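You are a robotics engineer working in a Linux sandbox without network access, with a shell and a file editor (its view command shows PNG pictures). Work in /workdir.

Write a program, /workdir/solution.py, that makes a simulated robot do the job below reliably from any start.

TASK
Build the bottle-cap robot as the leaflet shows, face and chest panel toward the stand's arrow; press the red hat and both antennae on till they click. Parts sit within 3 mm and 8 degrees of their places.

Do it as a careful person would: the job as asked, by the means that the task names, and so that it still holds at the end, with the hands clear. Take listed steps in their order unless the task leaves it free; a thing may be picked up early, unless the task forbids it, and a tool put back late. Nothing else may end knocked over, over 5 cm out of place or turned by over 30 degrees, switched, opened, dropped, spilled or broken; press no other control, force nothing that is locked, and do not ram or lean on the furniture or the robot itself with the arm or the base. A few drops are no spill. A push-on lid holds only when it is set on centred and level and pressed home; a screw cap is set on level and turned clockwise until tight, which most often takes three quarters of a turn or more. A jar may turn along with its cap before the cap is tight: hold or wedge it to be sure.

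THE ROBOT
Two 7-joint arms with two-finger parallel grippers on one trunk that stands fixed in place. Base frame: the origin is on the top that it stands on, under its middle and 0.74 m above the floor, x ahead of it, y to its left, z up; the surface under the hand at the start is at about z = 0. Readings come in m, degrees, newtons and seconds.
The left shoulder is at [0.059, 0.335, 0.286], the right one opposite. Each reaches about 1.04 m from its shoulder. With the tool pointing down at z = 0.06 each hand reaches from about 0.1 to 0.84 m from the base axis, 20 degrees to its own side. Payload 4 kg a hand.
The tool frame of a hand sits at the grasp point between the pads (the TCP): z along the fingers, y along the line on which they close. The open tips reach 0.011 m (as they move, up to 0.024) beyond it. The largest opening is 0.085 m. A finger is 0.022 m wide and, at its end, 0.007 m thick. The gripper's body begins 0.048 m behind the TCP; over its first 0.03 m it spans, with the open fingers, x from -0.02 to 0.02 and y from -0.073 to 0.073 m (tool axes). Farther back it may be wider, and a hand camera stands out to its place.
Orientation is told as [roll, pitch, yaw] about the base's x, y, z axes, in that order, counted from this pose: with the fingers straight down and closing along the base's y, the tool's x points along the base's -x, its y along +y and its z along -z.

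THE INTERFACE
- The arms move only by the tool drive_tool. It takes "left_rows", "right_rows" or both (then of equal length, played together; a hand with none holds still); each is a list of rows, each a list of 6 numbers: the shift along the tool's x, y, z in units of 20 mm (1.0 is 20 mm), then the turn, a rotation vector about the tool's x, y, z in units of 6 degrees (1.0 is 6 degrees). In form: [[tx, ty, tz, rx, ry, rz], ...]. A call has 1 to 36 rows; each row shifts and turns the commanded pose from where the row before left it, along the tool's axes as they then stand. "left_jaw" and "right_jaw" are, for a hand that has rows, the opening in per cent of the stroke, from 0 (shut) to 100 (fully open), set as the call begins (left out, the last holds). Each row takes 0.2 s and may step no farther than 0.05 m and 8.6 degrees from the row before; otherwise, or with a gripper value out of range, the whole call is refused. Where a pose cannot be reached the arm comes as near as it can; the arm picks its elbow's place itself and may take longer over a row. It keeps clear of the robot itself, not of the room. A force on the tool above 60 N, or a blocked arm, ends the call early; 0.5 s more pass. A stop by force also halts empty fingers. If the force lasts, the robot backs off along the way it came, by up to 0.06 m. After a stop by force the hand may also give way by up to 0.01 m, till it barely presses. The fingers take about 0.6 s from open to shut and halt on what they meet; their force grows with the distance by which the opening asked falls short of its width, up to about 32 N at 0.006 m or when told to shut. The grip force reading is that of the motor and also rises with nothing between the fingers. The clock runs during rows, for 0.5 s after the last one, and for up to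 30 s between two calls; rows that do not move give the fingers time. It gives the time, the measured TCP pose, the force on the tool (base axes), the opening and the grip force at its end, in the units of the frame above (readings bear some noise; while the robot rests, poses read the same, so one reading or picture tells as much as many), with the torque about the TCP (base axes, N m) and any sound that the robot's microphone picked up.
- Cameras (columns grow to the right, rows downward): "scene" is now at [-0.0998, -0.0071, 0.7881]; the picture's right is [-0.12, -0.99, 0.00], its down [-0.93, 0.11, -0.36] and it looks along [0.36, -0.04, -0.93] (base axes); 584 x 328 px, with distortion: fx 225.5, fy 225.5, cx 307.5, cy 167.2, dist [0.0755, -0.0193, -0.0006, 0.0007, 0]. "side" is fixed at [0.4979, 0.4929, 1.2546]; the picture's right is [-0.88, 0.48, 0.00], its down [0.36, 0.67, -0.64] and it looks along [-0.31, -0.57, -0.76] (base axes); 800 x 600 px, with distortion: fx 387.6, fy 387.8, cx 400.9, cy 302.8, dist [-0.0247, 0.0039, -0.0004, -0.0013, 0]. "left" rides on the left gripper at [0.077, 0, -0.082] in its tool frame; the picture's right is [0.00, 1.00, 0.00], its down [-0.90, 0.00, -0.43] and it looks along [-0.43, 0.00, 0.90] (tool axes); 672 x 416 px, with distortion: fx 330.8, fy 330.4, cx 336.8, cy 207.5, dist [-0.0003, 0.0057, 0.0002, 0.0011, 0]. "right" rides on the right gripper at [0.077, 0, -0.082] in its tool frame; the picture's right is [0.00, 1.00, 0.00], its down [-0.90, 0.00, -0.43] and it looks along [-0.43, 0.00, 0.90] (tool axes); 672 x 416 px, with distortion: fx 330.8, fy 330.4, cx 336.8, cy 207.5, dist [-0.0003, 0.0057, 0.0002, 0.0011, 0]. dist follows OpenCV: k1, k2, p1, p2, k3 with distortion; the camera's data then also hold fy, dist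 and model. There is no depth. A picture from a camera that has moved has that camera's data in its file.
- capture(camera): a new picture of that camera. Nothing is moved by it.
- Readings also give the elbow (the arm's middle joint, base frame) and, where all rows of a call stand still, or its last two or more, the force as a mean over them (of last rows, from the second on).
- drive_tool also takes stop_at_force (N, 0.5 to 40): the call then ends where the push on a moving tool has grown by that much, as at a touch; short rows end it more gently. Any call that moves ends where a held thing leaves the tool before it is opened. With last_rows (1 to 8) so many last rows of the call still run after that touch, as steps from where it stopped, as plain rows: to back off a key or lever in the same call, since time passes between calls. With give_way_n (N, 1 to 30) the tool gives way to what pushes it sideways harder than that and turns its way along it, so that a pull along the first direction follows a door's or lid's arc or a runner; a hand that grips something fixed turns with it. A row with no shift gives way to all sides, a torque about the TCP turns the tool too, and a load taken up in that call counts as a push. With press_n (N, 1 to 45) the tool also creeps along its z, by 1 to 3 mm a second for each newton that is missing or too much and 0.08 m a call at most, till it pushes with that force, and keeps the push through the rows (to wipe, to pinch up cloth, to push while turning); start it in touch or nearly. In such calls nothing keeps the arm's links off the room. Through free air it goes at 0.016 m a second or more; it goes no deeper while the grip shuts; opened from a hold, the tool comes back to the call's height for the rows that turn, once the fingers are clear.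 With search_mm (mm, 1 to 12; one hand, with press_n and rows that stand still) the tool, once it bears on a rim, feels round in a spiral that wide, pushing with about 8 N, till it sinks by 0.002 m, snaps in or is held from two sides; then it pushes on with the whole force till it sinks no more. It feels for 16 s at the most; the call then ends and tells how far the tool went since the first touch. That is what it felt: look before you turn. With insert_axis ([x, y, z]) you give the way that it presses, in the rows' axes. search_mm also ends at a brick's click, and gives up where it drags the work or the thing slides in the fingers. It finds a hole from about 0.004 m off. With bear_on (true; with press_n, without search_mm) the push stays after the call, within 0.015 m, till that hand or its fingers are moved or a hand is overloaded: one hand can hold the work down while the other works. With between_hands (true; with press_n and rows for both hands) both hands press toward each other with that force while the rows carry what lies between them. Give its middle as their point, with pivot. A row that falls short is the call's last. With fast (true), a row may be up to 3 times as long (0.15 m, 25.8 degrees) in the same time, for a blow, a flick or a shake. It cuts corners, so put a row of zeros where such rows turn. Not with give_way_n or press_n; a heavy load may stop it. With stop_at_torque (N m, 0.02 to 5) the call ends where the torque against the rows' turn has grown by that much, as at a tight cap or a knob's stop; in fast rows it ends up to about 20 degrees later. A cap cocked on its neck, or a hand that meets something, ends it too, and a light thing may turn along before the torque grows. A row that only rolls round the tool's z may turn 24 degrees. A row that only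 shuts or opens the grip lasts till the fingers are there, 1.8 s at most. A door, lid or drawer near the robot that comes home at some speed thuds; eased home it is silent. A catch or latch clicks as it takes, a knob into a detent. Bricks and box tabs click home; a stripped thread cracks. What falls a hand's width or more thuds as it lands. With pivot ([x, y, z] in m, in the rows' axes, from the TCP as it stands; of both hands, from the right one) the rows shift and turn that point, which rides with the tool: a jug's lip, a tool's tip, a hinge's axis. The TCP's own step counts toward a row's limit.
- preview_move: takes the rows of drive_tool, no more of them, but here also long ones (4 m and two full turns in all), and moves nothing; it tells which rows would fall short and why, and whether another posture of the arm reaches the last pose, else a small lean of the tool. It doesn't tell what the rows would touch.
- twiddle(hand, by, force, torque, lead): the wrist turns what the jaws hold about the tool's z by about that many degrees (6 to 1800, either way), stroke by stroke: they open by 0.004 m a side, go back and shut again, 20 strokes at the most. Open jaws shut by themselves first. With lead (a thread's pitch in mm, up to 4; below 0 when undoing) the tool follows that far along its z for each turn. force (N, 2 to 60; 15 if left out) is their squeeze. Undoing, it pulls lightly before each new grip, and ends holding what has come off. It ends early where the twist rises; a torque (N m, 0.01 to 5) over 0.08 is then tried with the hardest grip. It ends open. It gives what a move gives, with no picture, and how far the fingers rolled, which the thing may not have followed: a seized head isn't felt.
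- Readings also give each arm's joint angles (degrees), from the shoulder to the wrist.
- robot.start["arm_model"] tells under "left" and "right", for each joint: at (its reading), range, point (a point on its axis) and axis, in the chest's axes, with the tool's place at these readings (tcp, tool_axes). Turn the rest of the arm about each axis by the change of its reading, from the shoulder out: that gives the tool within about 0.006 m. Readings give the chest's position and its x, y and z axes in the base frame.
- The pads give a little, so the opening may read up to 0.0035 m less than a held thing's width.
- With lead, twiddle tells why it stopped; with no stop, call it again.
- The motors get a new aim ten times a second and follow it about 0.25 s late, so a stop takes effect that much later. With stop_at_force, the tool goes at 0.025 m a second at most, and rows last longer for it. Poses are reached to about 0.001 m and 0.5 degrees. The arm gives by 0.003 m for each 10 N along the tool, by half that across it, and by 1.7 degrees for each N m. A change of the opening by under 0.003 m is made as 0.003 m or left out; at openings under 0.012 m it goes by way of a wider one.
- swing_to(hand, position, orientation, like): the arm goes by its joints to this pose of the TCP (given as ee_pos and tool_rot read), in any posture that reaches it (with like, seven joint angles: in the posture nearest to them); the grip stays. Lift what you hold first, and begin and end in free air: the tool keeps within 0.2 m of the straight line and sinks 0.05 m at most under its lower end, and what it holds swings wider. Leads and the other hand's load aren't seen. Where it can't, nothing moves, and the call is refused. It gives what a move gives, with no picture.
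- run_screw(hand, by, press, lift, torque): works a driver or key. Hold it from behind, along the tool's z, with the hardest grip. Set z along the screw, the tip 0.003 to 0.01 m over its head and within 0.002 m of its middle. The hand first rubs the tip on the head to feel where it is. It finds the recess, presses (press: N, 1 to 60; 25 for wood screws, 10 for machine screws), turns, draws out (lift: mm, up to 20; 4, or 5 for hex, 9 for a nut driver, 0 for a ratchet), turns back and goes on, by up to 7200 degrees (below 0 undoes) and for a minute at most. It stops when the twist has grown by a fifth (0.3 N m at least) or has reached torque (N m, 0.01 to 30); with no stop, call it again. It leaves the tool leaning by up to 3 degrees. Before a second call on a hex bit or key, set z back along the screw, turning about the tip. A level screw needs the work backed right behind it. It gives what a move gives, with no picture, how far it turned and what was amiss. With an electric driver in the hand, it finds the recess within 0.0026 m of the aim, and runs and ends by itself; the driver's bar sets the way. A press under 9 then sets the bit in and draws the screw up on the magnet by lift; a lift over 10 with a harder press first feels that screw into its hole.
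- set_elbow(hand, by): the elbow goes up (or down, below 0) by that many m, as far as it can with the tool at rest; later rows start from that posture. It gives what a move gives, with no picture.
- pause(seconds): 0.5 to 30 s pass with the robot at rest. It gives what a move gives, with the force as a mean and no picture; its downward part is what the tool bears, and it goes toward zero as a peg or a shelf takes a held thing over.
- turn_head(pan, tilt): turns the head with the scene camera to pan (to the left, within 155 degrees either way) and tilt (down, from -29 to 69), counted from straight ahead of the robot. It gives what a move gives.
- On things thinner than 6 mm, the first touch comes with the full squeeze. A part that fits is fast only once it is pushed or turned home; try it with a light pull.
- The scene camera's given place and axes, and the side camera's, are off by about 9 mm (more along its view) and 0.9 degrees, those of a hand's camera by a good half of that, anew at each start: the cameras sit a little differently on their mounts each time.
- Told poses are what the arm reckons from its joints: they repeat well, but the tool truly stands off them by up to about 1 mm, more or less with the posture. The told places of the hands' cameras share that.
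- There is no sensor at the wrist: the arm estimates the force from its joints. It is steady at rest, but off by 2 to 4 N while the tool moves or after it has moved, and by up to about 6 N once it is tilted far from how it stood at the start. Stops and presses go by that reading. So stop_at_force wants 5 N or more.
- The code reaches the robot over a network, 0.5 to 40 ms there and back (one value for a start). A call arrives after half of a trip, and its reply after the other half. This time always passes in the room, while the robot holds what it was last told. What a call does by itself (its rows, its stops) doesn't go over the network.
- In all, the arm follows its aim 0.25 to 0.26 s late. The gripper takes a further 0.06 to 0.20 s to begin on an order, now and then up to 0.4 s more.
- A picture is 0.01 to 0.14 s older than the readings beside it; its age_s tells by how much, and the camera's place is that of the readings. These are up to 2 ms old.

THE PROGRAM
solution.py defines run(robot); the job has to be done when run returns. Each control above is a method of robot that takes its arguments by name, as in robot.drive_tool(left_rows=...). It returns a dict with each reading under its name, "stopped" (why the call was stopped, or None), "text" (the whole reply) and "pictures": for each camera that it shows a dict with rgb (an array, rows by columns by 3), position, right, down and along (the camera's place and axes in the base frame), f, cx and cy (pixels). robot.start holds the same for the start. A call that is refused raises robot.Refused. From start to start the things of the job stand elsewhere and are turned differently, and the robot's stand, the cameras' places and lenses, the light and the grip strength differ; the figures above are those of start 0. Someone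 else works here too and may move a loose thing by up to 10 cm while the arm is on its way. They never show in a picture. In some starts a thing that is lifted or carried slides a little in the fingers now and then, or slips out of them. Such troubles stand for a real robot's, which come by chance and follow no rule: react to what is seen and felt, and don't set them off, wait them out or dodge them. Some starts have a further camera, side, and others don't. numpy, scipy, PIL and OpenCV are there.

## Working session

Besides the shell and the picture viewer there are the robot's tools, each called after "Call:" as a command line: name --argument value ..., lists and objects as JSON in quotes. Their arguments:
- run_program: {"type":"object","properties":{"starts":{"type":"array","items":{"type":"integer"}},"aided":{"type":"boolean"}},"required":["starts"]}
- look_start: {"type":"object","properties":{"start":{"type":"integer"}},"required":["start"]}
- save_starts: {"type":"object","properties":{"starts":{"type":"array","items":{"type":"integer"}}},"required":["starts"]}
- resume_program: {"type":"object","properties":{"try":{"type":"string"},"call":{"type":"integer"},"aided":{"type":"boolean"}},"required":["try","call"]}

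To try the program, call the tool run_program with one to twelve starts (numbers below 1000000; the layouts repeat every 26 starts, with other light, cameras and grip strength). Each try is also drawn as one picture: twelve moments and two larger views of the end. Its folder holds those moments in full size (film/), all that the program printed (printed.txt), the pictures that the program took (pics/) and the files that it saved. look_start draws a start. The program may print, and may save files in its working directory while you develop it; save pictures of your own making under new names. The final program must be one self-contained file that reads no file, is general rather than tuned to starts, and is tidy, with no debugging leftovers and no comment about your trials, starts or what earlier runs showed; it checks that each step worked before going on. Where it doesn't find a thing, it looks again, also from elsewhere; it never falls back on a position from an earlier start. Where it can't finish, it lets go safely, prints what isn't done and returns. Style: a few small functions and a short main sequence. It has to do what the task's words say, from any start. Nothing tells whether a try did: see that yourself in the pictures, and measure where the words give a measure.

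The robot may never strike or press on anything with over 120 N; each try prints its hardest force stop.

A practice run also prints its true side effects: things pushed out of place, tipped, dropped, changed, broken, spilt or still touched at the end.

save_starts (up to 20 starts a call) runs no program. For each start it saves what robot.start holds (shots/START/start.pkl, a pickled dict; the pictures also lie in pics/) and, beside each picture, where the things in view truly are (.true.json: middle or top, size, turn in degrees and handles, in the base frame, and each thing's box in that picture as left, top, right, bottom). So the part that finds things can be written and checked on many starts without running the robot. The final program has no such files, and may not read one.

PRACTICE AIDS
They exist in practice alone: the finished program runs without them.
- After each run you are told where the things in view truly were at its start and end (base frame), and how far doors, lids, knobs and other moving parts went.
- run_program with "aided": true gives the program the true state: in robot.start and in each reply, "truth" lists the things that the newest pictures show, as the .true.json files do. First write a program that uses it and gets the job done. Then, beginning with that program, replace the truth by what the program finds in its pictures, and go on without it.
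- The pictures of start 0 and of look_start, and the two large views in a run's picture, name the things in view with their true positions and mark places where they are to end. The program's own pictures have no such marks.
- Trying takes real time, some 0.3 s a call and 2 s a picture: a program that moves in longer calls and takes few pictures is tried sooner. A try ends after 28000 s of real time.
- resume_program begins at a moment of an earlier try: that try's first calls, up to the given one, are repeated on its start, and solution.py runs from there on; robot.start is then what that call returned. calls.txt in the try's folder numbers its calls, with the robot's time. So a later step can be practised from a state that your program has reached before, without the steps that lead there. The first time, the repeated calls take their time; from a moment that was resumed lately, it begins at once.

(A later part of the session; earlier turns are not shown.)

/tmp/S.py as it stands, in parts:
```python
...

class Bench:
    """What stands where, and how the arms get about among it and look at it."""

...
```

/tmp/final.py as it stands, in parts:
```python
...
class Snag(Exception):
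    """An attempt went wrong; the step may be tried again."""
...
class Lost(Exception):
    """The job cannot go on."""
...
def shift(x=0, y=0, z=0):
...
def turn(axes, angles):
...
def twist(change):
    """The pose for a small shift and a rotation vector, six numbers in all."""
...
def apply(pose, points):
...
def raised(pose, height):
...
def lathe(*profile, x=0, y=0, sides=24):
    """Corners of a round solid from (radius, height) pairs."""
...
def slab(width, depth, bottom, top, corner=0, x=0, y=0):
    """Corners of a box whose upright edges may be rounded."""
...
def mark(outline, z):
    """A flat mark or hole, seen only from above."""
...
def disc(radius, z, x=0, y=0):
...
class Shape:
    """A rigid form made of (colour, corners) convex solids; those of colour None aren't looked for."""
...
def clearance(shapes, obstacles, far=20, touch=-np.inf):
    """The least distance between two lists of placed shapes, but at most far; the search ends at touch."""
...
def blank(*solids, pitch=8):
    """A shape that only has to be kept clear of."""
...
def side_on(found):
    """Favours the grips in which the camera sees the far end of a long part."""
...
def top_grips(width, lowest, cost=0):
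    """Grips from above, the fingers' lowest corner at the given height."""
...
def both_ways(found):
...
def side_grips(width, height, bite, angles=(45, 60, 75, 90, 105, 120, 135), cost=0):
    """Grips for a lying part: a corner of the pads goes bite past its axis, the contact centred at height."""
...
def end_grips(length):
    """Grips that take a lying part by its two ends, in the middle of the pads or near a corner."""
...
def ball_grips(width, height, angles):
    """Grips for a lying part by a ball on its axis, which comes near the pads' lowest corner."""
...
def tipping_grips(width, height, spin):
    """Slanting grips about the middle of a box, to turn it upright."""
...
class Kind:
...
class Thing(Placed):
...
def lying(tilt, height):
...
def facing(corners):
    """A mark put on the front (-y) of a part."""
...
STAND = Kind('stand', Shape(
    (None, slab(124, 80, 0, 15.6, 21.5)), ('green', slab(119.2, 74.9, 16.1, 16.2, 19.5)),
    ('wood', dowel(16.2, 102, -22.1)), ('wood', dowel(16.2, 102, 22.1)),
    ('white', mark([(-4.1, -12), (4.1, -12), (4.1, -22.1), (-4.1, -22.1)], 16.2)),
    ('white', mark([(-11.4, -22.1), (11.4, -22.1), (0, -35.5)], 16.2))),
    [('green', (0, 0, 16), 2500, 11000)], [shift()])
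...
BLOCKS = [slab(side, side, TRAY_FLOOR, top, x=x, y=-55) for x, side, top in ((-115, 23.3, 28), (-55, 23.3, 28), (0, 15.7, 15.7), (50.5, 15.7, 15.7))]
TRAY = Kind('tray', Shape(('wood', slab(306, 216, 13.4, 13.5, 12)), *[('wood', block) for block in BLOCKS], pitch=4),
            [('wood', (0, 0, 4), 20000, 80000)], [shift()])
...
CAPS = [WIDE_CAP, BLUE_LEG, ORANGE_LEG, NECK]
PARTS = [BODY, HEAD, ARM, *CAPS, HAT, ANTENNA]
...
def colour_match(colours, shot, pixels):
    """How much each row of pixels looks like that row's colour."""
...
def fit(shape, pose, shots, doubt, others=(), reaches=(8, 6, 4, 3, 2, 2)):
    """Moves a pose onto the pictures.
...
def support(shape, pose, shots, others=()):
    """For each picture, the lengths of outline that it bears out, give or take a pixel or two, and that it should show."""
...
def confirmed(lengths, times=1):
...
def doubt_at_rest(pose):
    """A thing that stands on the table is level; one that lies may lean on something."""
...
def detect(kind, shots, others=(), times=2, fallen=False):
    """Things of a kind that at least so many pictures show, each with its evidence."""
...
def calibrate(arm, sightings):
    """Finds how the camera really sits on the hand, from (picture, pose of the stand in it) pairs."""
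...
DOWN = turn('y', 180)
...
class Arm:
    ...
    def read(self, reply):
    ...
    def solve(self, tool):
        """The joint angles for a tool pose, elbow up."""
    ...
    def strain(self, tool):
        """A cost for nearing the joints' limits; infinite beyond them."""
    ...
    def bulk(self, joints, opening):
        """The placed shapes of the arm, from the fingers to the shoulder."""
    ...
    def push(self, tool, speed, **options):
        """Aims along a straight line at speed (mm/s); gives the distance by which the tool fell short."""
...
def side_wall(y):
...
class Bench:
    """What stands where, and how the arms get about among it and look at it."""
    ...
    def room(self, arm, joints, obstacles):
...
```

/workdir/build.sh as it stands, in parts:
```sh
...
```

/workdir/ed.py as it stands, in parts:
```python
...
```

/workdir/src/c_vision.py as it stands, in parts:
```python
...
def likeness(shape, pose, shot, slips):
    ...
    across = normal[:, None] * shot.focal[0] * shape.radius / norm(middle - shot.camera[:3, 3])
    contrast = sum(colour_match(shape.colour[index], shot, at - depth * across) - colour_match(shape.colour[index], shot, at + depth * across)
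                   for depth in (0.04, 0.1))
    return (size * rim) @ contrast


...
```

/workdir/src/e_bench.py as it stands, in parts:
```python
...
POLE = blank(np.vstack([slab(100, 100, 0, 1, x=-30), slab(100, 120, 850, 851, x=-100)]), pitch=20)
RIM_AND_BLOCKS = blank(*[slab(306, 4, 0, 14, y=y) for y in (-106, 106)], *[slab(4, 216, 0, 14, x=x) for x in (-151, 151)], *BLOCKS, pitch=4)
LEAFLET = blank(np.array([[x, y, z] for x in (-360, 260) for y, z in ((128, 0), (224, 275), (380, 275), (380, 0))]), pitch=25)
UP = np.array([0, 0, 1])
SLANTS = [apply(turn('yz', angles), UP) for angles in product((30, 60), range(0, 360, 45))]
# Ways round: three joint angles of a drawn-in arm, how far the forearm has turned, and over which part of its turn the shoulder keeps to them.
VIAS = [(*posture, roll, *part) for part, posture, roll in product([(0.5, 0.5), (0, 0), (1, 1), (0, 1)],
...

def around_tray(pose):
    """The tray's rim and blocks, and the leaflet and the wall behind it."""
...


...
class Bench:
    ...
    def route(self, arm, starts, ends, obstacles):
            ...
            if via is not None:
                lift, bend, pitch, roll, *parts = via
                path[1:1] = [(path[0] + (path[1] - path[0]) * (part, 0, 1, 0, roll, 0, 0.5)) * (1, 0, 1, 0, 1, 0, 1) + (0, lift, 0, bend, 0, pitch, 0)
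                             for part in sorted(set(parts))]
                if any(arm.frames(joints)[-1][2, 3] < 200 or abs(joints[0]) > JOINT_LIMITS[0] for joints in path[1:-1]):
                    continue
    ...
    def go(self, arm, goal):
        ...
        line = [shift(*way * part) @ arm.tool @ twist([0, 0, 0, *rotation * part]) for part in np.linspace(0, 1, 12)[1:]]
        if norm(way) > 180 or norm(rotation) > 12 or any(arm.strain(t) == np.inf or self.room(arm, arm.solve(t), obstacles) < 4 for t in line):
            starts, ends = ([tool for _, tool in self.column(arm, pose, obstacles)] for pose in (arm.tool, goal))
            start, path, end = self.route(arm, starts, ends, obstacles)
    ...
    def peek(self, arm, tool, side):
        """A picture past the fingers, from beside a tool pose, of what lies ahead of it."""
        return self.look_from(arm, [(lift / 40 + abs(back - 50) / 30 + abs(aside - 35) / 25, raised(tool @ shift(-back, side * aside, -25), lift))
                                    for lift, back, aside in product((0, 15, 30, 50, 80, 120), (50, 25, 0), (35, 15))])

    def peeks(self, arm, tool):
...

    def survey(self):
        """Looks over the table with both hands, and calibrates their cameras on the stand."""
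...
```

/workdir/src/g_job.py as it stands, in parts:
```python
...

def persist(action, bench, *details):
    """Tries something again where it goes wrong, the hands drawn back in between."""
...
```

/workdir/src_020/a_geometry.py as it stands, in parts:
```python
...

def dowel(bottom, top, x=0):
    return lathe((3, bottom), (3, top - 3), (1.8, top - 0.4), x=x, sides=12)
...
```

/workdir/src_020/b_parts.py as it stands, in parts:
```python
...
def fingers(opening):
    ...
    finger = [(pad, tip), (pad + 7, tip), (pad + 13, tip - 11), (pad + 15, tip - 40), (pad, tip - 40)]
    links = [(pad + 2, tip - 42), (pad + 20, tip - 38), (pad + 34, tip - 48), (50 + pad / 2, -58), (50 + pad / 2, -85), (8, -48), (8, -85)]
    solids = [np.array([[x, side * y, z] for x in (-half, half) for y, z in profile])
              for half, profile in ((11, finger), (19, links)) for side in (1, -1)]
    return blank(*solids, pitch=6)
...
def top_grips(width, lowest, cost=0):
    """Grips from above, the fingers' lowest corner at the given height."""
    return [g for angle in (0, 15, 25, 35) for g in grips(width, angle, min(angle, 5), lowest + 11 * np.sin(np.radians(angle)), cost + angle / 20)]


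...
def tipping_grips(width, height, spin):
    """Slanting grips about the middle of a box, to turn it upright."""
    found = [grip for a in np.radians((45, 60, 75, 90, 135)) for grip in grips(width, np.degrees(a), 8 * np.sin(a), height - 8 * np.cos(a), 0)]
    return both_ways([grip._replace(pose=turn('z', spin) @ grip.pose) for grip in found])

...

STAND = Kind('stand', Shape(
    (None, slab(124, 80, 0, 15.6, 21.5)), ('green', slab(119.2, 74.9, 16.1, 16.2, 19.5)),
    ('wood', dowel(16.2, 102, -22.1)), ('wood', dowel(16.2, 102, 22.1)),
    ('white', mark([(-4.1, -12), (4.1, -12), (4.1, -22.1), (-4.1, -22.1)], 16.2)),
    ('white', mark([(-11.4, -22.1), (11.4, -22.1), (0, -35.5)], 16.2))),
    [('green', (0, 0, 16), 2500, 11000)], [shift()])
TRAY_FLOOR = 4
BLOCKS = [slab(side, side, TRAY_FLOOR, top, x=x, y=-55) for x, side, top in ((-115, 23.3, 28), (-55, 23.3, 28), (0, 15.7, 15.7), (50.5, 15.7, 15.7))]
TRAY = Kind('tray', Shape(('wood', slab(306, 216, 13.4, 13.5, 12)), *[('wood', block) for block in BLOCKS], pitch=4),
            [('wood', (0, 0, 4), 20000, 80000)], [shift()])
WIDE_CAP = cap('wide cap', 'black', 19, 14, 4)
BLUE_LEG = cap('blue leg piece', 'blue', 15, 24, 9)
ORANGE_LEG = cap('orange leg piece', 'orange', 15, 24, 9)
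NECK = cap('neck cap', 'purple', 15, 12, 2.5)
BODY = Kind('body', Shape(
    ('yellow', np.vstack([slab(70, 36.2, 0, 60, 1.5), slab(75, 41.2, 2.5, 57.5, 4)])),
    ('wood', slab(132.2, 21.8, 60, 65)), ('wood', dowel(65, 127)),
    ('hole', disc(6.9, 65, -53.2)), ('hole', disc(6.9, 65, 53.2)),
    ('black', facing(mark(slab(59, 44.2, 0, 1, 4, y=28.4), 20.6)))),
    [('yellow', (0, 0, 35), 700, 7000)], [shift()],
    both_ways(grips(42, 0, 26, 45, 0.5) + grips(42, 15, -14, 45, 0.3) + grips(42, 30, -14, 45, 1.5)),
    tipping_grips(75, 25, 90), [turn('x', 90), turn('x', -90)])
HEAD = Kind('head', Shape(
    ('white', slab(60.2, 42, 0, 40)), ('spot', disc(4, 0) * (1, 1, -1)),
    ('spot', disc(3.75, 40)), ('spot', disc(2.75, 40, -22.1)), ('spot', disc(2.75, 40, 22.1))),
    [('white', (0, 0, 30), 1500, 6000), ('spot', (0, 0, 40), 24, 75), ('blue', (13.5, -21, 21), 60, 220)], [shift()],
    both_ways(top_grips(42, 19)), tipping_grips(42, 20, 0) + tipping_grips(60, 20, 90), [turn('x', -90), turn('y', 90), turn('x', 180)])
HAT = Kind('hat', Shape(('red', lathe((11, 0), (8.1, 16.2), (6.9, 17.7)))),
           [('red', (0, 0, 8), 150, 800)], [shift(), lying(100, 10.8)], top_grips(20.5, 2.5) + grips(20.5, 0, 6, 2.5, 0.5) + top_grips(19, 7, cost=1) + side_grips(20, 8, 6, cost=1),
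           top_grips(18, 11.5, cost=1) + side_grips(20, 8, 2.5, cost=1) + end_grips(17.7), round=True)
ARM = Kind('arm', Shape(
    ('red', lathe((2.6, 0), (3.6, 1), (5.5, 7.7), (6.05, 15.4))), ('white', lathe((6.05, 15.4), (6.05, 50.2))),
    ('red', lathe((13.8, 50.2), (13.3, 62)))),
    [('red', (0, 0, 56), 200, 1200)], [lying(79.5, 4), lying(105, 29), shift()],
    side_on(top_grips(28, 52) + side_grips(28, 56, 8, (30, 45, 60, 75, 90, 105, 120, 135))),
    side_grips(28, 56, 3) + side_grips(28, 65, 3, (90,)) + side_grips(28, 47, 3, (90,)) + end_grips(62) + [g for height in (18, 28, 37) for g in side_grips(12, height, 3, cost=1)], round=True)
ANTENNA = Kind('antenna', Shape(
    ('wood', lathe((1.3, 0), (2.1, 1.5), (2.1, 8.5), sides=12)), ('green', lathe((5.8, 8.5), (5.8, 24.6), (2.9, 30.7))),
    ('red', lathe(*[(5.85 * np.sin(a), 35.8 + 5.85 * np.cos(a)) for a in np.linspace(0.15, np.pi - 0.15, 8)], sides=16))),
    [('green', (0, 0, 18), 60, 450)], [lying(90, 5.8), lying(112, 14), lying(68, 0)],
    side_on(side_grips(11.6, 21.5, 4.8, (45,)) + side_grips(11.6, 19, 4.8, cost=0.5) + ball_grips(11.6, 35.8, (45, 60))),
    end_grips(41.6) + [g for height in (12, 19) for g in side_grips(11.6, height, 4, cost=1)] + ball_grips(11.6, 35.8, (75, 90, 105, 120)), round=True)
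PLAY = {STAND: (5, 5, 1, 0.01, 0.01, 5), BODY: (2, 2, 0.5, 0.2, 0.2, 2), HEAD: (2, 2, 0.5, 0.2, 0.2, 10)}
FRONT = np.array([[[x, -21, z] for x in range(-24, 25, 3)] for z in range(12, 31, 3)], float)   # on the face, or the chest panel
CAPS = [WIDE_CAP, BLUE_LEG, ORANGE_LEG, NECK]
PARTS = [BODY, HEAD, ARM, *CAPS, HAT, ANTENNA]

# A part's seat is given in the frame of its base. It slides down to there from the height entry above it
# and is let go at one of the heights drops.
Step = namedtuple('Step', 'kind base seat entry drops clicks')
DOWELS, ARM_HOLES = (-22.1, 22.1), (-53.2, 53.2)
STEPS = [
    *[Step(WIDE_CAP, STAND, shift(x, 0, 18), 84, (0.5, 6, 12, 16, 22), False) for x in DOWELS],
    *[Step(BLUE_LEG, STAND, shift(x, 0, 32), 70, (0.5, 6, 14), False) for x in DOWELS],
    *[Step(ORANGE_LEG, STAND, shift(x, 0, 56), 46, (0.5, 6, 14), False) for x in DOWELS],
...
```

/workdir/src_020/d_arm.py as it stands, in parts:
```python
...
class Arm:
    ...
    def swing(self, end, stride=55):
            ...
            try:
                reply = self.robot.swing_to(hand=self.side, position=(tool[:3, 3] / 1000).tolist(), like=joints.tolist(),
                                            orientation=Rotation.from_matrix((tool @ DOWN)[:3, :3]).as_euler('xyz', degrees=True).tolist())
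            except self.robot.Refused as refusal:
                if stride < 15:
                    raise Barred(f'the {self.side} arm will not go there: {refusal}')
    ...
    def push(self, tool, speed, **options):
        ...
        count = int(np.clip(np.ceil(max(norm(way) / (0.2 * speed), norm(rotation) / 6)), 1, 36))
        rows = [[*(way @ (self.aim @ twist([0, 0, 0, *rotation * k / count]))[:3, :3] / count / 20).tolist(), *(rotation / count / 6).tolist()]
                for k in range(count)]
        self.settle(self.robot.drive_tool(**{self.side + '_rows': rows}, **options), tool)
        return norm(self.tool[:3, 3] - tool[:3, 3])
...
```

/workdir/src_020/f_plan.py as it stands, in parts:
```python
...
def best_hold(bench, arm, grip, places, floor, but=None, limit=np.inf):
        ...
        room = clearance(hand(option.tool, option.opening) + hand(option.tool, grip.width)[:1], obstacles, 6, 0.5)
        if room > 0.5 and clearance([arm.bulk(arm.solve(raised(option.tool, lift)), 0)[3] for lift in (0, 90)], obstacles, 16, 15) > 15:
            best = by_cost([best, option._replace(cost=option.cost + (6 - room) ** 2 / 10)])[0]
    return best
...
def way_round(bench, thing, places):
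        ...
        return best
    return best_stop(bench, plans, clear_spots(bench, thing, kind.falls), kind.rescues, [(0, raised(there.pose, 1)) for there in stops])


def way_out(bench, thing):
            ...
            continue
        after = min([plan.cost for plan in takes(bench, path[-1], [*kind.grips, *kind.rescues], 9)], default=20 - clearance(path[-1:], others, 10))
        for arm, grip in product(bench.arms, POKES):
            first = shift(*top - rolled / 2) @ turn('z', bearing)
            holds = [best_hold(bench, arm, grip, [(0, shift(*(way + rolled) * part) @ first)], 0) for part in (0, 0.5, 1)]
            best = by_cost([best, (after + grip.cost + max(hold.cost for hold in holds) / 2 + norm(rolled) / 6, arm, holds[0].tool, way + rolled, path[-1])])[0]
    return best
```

```bash
cd /workdir && python3 - <<'E'
from ed import *
sub('b_parts','''    links = [(pad + 2, tip - 42), (pad + 20, tip - 38), (pad + 34, tip - 48), (50 + pad / 2, -58), (50 + pad / 2, -85), (8, -48), (8, -85)]
''','''    links = [(pad + 2, tip - 42), (pad + 20, tip - 38), (pad + 34, tip - 48),
             (50 + pad / 2, -58), (50 + pad / 2, -85), (8, -48), (8, -85)]
''')
sub('b_parts','''    return [g for angle in (0, 15, 25, 35) for g in grips(width, angle, min(angle, 5), lowest + 11 * np.sin(np.radians(angle)), cost + angle / 20)]
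''','''    return [grip for angle in (0, 15, 25, 35)
            for grip in grips(width, angle, min(angle, 5), lowest + 11 * np.sin(np.radians(angle)), cost + angle / 20)]
''')
sub('b_parts','''    found = [grip for a in np.radians((45, 60, 75, 90, 135)) for grip in grips(width, np.degrees(a), 8 * np.sin(a), height - 8 * np.cos(a), 0)]
''','''    found = [grip for slope in np.radians((45, 60, 75, 90, 135))
             for grip in grips(width, np.degrees(slope), 8 * np.sin(slope), height - 8 * np.cos(slope), 0)]
''')
sub('b_parts','''y=-55) for x, side, top in ((-115''','''y=-55)
          for x, side, top in ((-115''')
span('b_parts',"BODY = Kind('body'","PLAY = ",'''BODY = Kind(
    'body', Shape(('yellow', np.vstack([slab(70, 36.2, 0, 60, 1.5), slab(75, 41.2, 2.5, 57.5, 4)])),
                  ('wood', slab(132.2, 21.8, 60, 65)), ('wood', dowel(65, 127)),
                  ('hole', disc(6.9, 65, -53.2)), ('hole', disc(6.9, 65, 53.2)),
                  ('black', facing(mark(slab(59, 44.2, 0, 1, 4, y=28.4), 20.6)))),
    seeds=[('yellow', (0, 0, 35), 700, 7000)],
    rests=[shift()],
    grips=both_ways(grips(42, 0, 26, 45, 0.5) + grips(42, 15, -14, 45, 0.3) + grips(42, 30, -14, 45, 1.5)),
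    rescues=tipping_grips(75, 25, 90),
    falls=[turn('x', 90), turn('x', -90)])
HEAD = Kind(
    'head', Shape(('white', slab(60.2, 42, 0, 40)), ('spot', disc(4, 0) * (1, 1, -1)),
                  ('spot', disc(3.75, 40)), ('spot', disc(2.75, 40, -22.1)), ('spot', disc(2.75, 40, 22.1))),
    seeds=[('white', (0, 0, 30), 1500, 6000), ('spot', (0, 0, 40), 24, 75), ('blue', (13.5, -21, 21), 60, 220)],
    rests=[shift()],
    grips=both_ways(top_grips(42, 19)),
    rescues=tipping_grips(42, 20, 0) + tipping_grips(60, 20, 90),
    falls=[turn('x', -90), turn('y', 90), turn('x', 180)])
HAT = Kind(
    'hat', Shape(('red', lathe((11, 0), (8.1, 16.2), (6.9, 17.7)))),
    seeds=[('red', (0, 0, 8), 150, 800)],
    rests=[shift(), lying(100, 10.8)],
    grips=top_grips(20.5, 2.5) + grips(20.5, 0, 6, 2.5, 0.5) + top_grips(19, 7, cost=1) + side_grips(20, 8, 6, cost=1),
    rescues=top_grips(18, 11.5, cost=1) + side_grips(20, 8, 2.5, cost=1) + end_grips(17.7),
    round=True)
ARM = Kind(
    'arm', Shape(('red', lathe((2.6, 0), (3.6, 1), (5.5, 7.7), (6.05, 15.4))), ('white', lathe((6.05, 15.4), (6.05, 50.2))),
                 ('red', lathe((13.8, 50.2), (13.3, 62)))),
    seeds=[('red', (0, 0, 56), 200, 1200)],
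    rests=[lying(79.5, 4), lying(105, 29), shift()],
    grips=side_on(top_grips(28, 52) + side_grips(28, 56, 8, (30, 45, 60, 75, 90, 105, 120, 135))),
    rescues=[*side_grips(28, 56, 3), *side_grips(28, 65, 3, (90,)), *side_grips(28, 47, 3, (90,)), *end_grips(62),
             *[grip for height in (18, 28, 37) for grip in side_grips(12, height, 3, cost=1)]],
    round=True)
ANTENNA = Kind(
    'antenna', Shape(('wood', lathe((1.3, 0), (2.1, 1.5), (2.1, 8.5), sides=12)),
                     ('green', lathe((5.8, 8.5), (5.8, 24.6), (2.9, 30.7))), ('red', ball(5.85, 35.8))),
    seeds=[('green', (0, 0, 18), 60, 450)],
    rests=[lying(90, 5.8), lying(112, 14), lying(68, 0)],
    grips=side_on(side_grips(11.6, 21.5, 4.8, (45,)) + side_grips(11.6, 19, 4.8, cost=0.5) + ball_grips(11.6, 35.8, (45, 60))),
    rescues=[*end_grips(41.6), *side_grips(11.6, 12, 4, cost=1), *side_grips(11.6, 19, 4, cost=1),
             *ball_grips(11.6, 35.8, (75, 90, 105, 120))],
    round=True)
''')
span('b_parts',"STAND = Kind('stand'","TRAY_FLOOR = ",'''STAND = Kind(
    'stand', Shape((None, slab(124, 80, 0, 15.6, 21.5)), ('green', slab(119.2, 74.9, 16.1, 16.2, 19.5)),
                   ('wood', dowel(16.2, 102, -22.1)), ('wood', dowel(16.2, 102, 22.1)),
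                   ('white', mark([(-4.1, -12), (4.1, -12), (4.1, -22.1), (-4.1, -22.1)], 16.2)),
                   ('white', mark([(-11.4, -22.1), (11.4, -22.1), (0, -35.5)], 16.2))),
    seeds=[('green', (0, 0, 16), 2500, 11000)],
    rests=[shift()])
''')
span('b_parts',"TRAY = Kind('tray'","WIDE_CAP = ",'''TRAY = Kind(
    'tray', Shape(('wood', slab(306, 216, 13.4, 13.5, 12)), *[('wood', block) for block in BLOCKS], pitch=4),
    seeds=[('wood', (0, 0, 4), 20000, 80000)],
    rests=[shift()])
''')
sub('b_parts',"PLAY = {","# How far the things that others are set on may turn out to have moved, along and about the three axes.\nPLAY = {")
sub('a_geometry','def dowel(','''def ball(radius, z):
    return lathe(*[(radius * np.sin(a), z + radius * np.cos(a)) for a in np.linspace(0.15, np.pi - 0.15, 8)], sides=16)


def dowel(''')
sub('c_vision','''    contrast = sum(colour_match(shape.colour[index], shot, at - depth * across) - colour_match(shape.colour[index], shot, at + depth * across)
                   for depth in (0.04, 0.1))
''','''    contrast = sum(side * colour_match(shape.colour[index], shot, at - side * depth * across)
                   for depth, side in product((0.04, 0.1), (1, -1)))
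''')
sub('d_arm','''            try:
                reply = self.robot.swing_to(hand=self.side, position=(tool[:3, 3] / 1000).tolist(), like=joints.tolist(),
                                            orientation=Rotation.from_matrix((tool @ DOWN)[:3, :3]).as_euler('xyz', degrees=True).tolist())
''','''            angles = Rotation.from_matrix((tool @ DOWN)[:3, :3]).as_euler('xyz', degrees=True)
            try:
                reply = self.robot.swing_to(hand=self.side, position=(tool[:3, 3] / 1000).tolist(),
                                            orientation=angles.tolist(), like=joints.tolist())
''')
sub('d_arm','''        rows = [[*(way @ (self.aim @ twist([0, 0, 0, *rotation * k / count]))[:3, :3] / count / 20).tolist(), *(rotation / count / 6).tolist()]
                for k in range(count)]
''','''        axes = [(self.aim @ twist([0, 0, 0, *rotation * k / count]))[:3, :3] for k in range(count)]
        rows = [(np.r_[way @ now / 20, rotation / 6] / count).tolist() for now in axes]
''')
sub('e_bench','''RIM_AND_BLOCKS = blank(*[slab(306, 4, 0, 14, y=y) for y in (-106, 106)], *[slab(4, 216, 0, 14, x=x) for x in (-151, 151)], *BLOCKS, pitch=4)
''','''RIM = [slab(306, 4, 0, 14, y=y) for y in (-106, 106)] + [slab(4, 216, 0, 14, x=x) for x in (-151, 151)]
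RIM_AND_BLOCKS = blank(*RIM, *BLOCKS, pitch=4)
''')
span('e_bench','# Ways round:','VIAS += ','''# Ways round for a swing: three joint angles of a drawn-in arm, how far the forearm has turned by then,
# and from which to which part of its turn the shoulder keeps to them.
DRAWN_IN = [(10, 95, 70), (-5, 115, 50), (20, 65, 80), (0, 95, 20), (-10, 130, 60)]
VIAS = [(*posture, roll, *part) for part, posture, roll in product([(0.5, 0.5), (0, 0), (1, 1), (0, 1)], DRAWN_IN, (0.5, 0, 1))]
''')
sub('e_bench','''                lift, bend, pitch, roll, *parts = via
                path[1:1] = [(path[0] + (path[1] - path[0]) * (part, 0, 1, 0, roll, 0, 0.5)) * (1, 0, 1, 0, 1, 0, 1) + (0, lift, 0, bend, 0, pitch, 0)
                             for part in sorted(set(parts))]
''','''                path[1:1] = way_points(*path, *via)
''')
sub('e_bench','def around_tray(','''def way_points(first, last, lift, bend, pitch, roll, *parts):
    """The joint angles on a way round from the first to the last."""
    turned = [first + (last - first) * (part, 0, 1, 0, roll, 0, 0.5) for part in sorted(set(parts))]
    return [joints * (1, 0, 1, 0, 1, 0, 1) + (0, lift, 0, bend, 0, pitch, 0) for joints in turned]


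def around_tray(''')
sub('e_bench','''        if norm(way) > 180 or norm(rotation) > 12 or any(arm.strain(t) == np.inf or self.room(arm, arm.solve(t), obstacles) < 4 for t in line):
''','''        tight = (arm.strain(tool) == np.inf or self.room(arm, arm.solve(tool), obstacles) < 4 for tool in line)
        if norm(way) > 180 or norm(rotation) > 12 or any(tight):
''')
sub('e_bench','''        return self.look_from(arm, [(lift / 40 + abs(back - 50) / 30 + abs(aside - 35) / 25, raised(tool @ shift(-back, side * aside, -25), lift))
                                    for lift, back, aside in product((0, 15, 30, 50, 80, 120), (50, 25, 0), (35, 15))])
''','''        options = [(lift / 40 + abs(back - 50) / 30 + abs(aside - 35) / 25, raised(tool @ shift(-back, side * aside, -25), lift))
                   for lift, back, aside in product((0, 15, 30, 50, 80, 120), (50, 25, 0), (35, 15))]
        return self.look_from(arm, options)
''')
span('e_bench','    def survey(self):',None,'''    def study_stand(self, arm):
        """Looks at the stand from all round, and calibrates the arm's camera on it; gives the pictures."""
        shots = self.circle(arm, apply(self.built[0].pose, (0, 0, 20)), 270, (320, 250, 180, 110, 40))
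        sightings = [(shot, found[0][1].pose) for shot in shots for found in [detect(STAND, [shot], times=1)] if found]
        if len(sightings) < 3:
            raise Lost('the stand is not to be seen from near')
        self.built = [Thing(STAND, calibrate(arm, sightings))]
        return shots

    def survey(self):
        """Looks over the table with both hands, for the stand, the tray and all the parts."""
        for arm in self.arms:
            arm.push(raised(arm.tool, max(0, self.ceiling + 30 - arm.tool[2, 3])), 120)
        shots = []
        for arm, bearings in zip(self.arms[::-1], ((0, -30, -60), (60, 30, 0, -35, -70))):
            for bearing in bearings:
                shots += self.view(arm, apply(shift(*arm.shoulder[:2]) @ turn('z', bearing), (270, 0, 0)), 420, 180)
        self.built = [self.sight(STAND, shots)]
        self.scenery = around_tray(self.sight(TRAY, shots).pose)
        self.ceiling = 140
        for arm in self.arms:
            shots += self.study_stand(arm)
        tray = self.sight(TRAY, shots).pose
        self.scenery = around_tray(fit(TRAY.shape, tray, shots, doubt_at_rest(tray)))
        self.review(shots)
        self.wall = side_wall(max([450] + [thing.middle[1] + 190 for thing in self.loose]))
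        for kind in PARTS:
            self.find(kind)
        self.cap_tray = np.mean([thing.middle[:2] for thing in self.loose if thing.kind in CAPS], axis=0)
        self.ceiling = 14


''')
sub('f_plan','''        if room > 0.5 and clearance([arm.bulk(arm.solve(raised(option.tool, lift)), 0)[3] for lift in (0, 90)], obstacles, 16, 15) > 15:
''','''        forearms = (arm.bulk(arm.solve(raised(option.tool, lift)), 0)[3] for lift in (0, 90))
        if room > 0.5 and clearance(forearms, obstacles, 16, 15) > 15:
''')
sub('f_plan','''    return best_stop(bench, plans, clear_spots(bench, thing, kind.falls), kind.rescues, [(0, raised(there.pose, 1)) for there in stops])
''','''    upright = [(0, raised(there.pose, 1)) for there in stops]
    return best_stop(bench, plans, clear_spots(bench, thing, kind.falls), kind.rescues, upright)
''')
sub('f_plan','''        after = min([plan.cost for plan in takes(bench, path[-1], [*kind.grips, *kind.rescues], 9)], default=20 - clearance(path[-1:], others, 10))
''','''        costs = [plan.cost for plan in takes(bench, path[-1], [*kind.grips, *kind.rescues], 9)]
        after = min(costs, default=20 - clearance(path[-1:], others, 10))
''')
sub('f_plan','''            best = by_cost([best, (after + grip.cost + max(hold.cost for hold in holds) / 2 + norm(rolled) / 6, arm, holds[0].tool, way + rolled, path[-1])])[0]
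''','''            cost = after + grip.cost + max(hold.cost for hold in holds) / 2 + norm(rolled) / 6
            best = by_cost([best, (cost, arm, holds[0].tool, way + rolled, path[-1])])[0]
''')
E
awk 'length>135{print FILENAME":"FNR": "length": "$0}' src/[a-y]_*.py | cut -c1-260; ./build.sh;  OMP_NUM_THREADS=1 timeout 560 python3 t26.py 0 4 6 8 14 15
```

```text
0 t=751 cpu=24 14 lay
4 t=697 cpu=10 
6 t=652 cpu=11 
8 t=755 cpu=37 9 lay; 14 lay
14 t=734 cpu=36 9 lay; 14 drag; 14 lay
15 t=835 cpu=46 9 lay; 14 drag; 14 lay
```

```bash
cd /workdir && python3 - <<'E'
from ed import *
span('e_bench','    def study_stand(self','    def survey(self','''    def study_stand(self, arm):
        """Looks at the stand from all round, and calibrates the arm's camera on it; gives the pictures."""
        shots, told = self.circle(arm, apply(self.built[0].pose, (0, 0, 20)), 270, (320, 250, 180, 110, 40)), arm.mount
        sightings = {shot: found[0][1].pose for shot in shots for found in [detect(STAND, [shot], times=1)] if found}
        if len(sightings) > 2:
            stand = calibrate(arm, list(sightings.items()))
            if confirmed(support(STAND.shape, stand, list(sightings)), len(sightings)):
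                self.built = [Thing(STAND, stand)]
                return shots
        arm.mount, self.built = told, [self.sight(STAND, shots[-1:])]
        raise Snag('the views of the stand do not agree')

''')
sub('e_bench','''        arm.mount, self.built = told, [self.sight(STAND, shots[-1:])]
''','''        arm.mount = told
        self.built = [self.sight(STAND, shots[-1:])]
''')
sub('e_bench','shots += self.study_stand(arm)','shots += persist(Bench.study_stand, self, arm)')
s=open('src/g_job.py').read(); i=s.index('def persist('); j=s.index('def do('); p=s[i:j]; open('src/g_job.py','w').write(s[:i]+s[j:])
sub('e_bench','class Bench:',p+'class Bench:')
E
cat > t44.py <<'E'
"""does the calibration's own check pass on logged runs, and fail with a moved stand?"""
from dev import *
import multiprocessing as mp
def job(name):
    try: L=Log(name)
    except Exception as e: return name+' -'
    out=name; first=next(n for n,e in enumerate(L.e) if e['loose']); rng=np.random.default_rng(L.no)
    for side in ('right','left'):
        a=L.arms[side]; ns=[n for n in range(first) if L.e[n]['side']==side]; told=L.e[ns[0]]['mount']; shots=[L.shot(n) for n in ns[-5:]]; tools=[s.tool for s in shots]
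        for move in (0,4,10,40):
            a.mount=told; k=rng.integers(1,5); d=apply(turn('z',rng.uniform(0,360)),(move,0,0))
            for i,s in enumerate(shots): s.tool=shift(*d*(i>=k))@tools[i]
            si={s:f[0][1].pose for s in shots for f in [detect(STAND,[s],times=1)] if f}
            T=calibrate(a,list(si.items())); l=support(STAND.shape,T,list(si))
            if not move: m0=a.mount
            out+=' | %d:%s %.2f'%(move,'ok' if confirmed(l,len(si)) else 'NO',(l[:,0]/l[:,1]).min())+(' e%.1f'%norm((a.mount-m0)[:3,3]) if move and confirmed(l,len(si)) else '')
    return out
if __name__=='__main__':
    with mp.Pool(2) as p:
        for r in p.imap(job,[os.path.basename(d) for a in sys.argv[1:] for d in sorted(glob.glob('runs/%s*'%a))]): print(r,flush=True)
E
OMP_NUM_THREADS=1 timeout 570 python3 t44.py 021 020 016 | grep -v ' -$'
```

```text
021_start26 | 0:ok 0.86 | 4:ok 0.81 e1.1 | 10:NO 0.24 | 40:NO 0.01 | 0:ok 0.85 | 4:ok 0.79 e1.3 | 10:NO 0.27 | 40:NO 0.02
021_start38 | 0:ok 0.86 | 4:ok 0.83 e1.4 | 10:NO 0.22 | 40:NO 0.03 | 0:ok 0.87 | 4:ok 0.83 e0.8 | 10:NO 0.18 | 40:NO 0.02
021_start39 | 0:ok 0.86 | 4:ok 0.84 e1.6 | 10:NO 0.24 | 40:NO 0.04 | 0:ok 0.88 | 4:ok 0.78 e0.9 | 10:NO 0.27 | 40:NO 0.03
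021_start43 | 0:ok 0.86 | 4:ok 0.82 e1.2 | 10:NO 0.21 | 40:NO 0.05 | 0:ok 0.81 | 4:ok 0.78 e0.8 | 10:NO 0.14 | 40:NO 0.02
020_start18 | 0:ok 0.86 | 4:ok 0.84 e1.3 | 10:NO 0.15 | 40:NO 0.05 | 0:ok 0.79 | 4:ok 0.74 e1.3 | 10:NO 0.23 | 40:NO 0.04
020_start23 | 0:ok 0.84 | 4:ok 0.80 e1.3 | 10:NO 0.21 | 40:NO 0.06 | 0:ok 0.88 | 4:ok 0.83 e0.8 | 10:NO 0.25 | 40:NO 0.05
020_start26 | 0:ok 0.86 | 4:ok 0.82 e1.6 | 10:NO 0.23 | 40:NO 0.02 | 0:ok 0.84 | 4:ok 0.80 e1.3 | 10:NO 0.27 | 40:NO 0.01
020_start28 | 0:ok 0.86 | 4:ok 0.76 e1.0 | 10:NO 0.08 | 40:NO 0.06 | 0:ok 0.86 | 4:ok 0.80 e0.7 | 10:NO 0.11 | 40:NO 0.05
020_start29 | 0:ok 0.85 | 4:ok 0.80 e0.8 | 10:NO 0.21 | 40:NO 0.05 | 0:ok 0.87 | 4:ok 0.83 e1.4 | 10:NO 0.17 | 40:NO 0.04
020_start31 | 0:ok 0.87 | 4:ok 0.81 e1.0 | 10:NO 0.15 | 40:NO 0.05 | 0:ok 0.86 | 4:ok 0.81 e0.7 | 10:NO 0.24 | 40:NO 0.03
020_start32 | 0:ok 0.87 | 4:ok 0.79 e1.0 | 10:NO 0.40 | 40:NO 0.03 | 0:ok 0.81 | 4:ok 0.78 e0.7 | 10:NO 0.15 | 40:NO 0.04
020_start41 | 0:ok 0.87 | 4:ok 0.79 e1.3 | 10:NO 0.31 | 40:NO 0.03 | 0:ok 0.87 | 4:ok 0.84 e1.0 | 10:NO 0.38 | 40:NO 0.04
020_start8 | 0:ok 0.84 | 4:ok 0.81 e1.3 | 10:NO 0.22 | 40:NO 0.04 | 0:ok 0.77 | 4:ok 0.74 e1.3 | 10:NO 0.23 | 40:NO 0.02
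016_start11 | 0:ok 0.88 | 4:ok 0.84 e0.9 | 10:NO 0.33 | 40:NO 0.06 | 0:ok 0.82 | 4:ok 0.75 e0.7 | 10:NO 0.33 | 40:NO 0.06
016_start12 | 0:ok 0.77 | 4:ok 0.70 e1.3 | 10:NO 0.22 | 40:NO 0.03 | 0:ok 0.75 | 4:ok 0.72 e1.2 | 10:NO 0.14 | 40:NO 0.02
016_start17 | 0:ok 0.86 | 4:ok 0.83 e0.7 | 10:ok 0.50 e2.2 | 40:NO 0.03 | 0:ok 0.88 | 4:ok 0.85 e1.1 | 10:NO 0.43 | 40:NO 0.02
016_start18 | 0:ok 0.86 | 4:ok 0.84 e1.5 | 10:NO 0.14 | 40:NO 0.05 | 0:ok 0.79 | 4:ok 0.75 e1.3 | 10:NO 0.21 | 40:NO 0.04
016_start19 | 0:ok 0.87 | 4:ok 0.84 e1.2 | 10:NO 0.14 | 40:NO 0.05 | 0:ok 0.84 | 4:ok 0.78 e0.6 | 10:NO 0.33 | 40:NO 0.03
016_start20 | 0:ok 0.87 | 4:ok 0.83 e1.5 | 10:NO 0.30 | 40:NO 0.03 | 0:ok 0.87 | 4:ok 0.82 e0.8 | 10:NO 0.14 | 40:NO 0.04
016_start21 | 0:ok 0.87 | 4:ok 0.81 e0.8 | 10:NO 0.37 | 40:NO 0.05 | 0:ok 0.84 | 4:ok 0.82 e1.2 | 10:NO 0.09 | 40:NO 0.12
016_start22 | 0:ok 0.85 | 4:ok 0.82 e1.7 | 10:NO 0.25 | 40:NO 0.09 | 0:ok 0.87 | 4:ok 0.84 e0.6 | 10:NO 0.32 | 40:NO 0.01
016_start23 | 0:ok 0.84 | 4:ok 0.81 e1.6 | 10:NO 0.23 | 40:NO 0.07 | 0:ok 0.88 | 4:ok 0.81 e0.8 | 10:NO 0.26 | 40:NO 0.05
016_start24 | 0:ok 0.86 | 4:ok 0.83 e1.3 | 10:NO 0.39 | 40:NO 0.03 | 0:ok 0.86 | 4:ok 0.76 e1.0 | 10:NO 0.22 | 40:NO 0.02
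016_start25 | 0:ok 0.85 | 4:ok 0.69 e1.1 | 10:NO 0.38 | 40:NO 0.06 | 0:ok 0.82 | 4:ok 0.79 e0.7 | 10:NO 0.20 | 40:NO 0.03
016_start8 | 0:ok 0.84 | 4:ok 0.82 e1.3 | 10:NO 0.19 | 40:NO 0.04 | 0:ok 0.77 | 4:ok 0.75 e1.3 | 10:NO 0.28 | 40:NO 0.02
```

```bash
cd /workdir && ./build.sh && rm -rf src_022 && cp -r src src_022 && OMP_NUM_THREADS=1 python3 t26.py 10 && (nohup sh -c 'for i in $(seq 1 120); do echo "$(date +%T) $(free -m | sed -n 2p)"; sleep 15; done' > /tmp/mem.txt 2>&1 &) ; echo started
```

```text
10 t=605 cpu=10 
started
```

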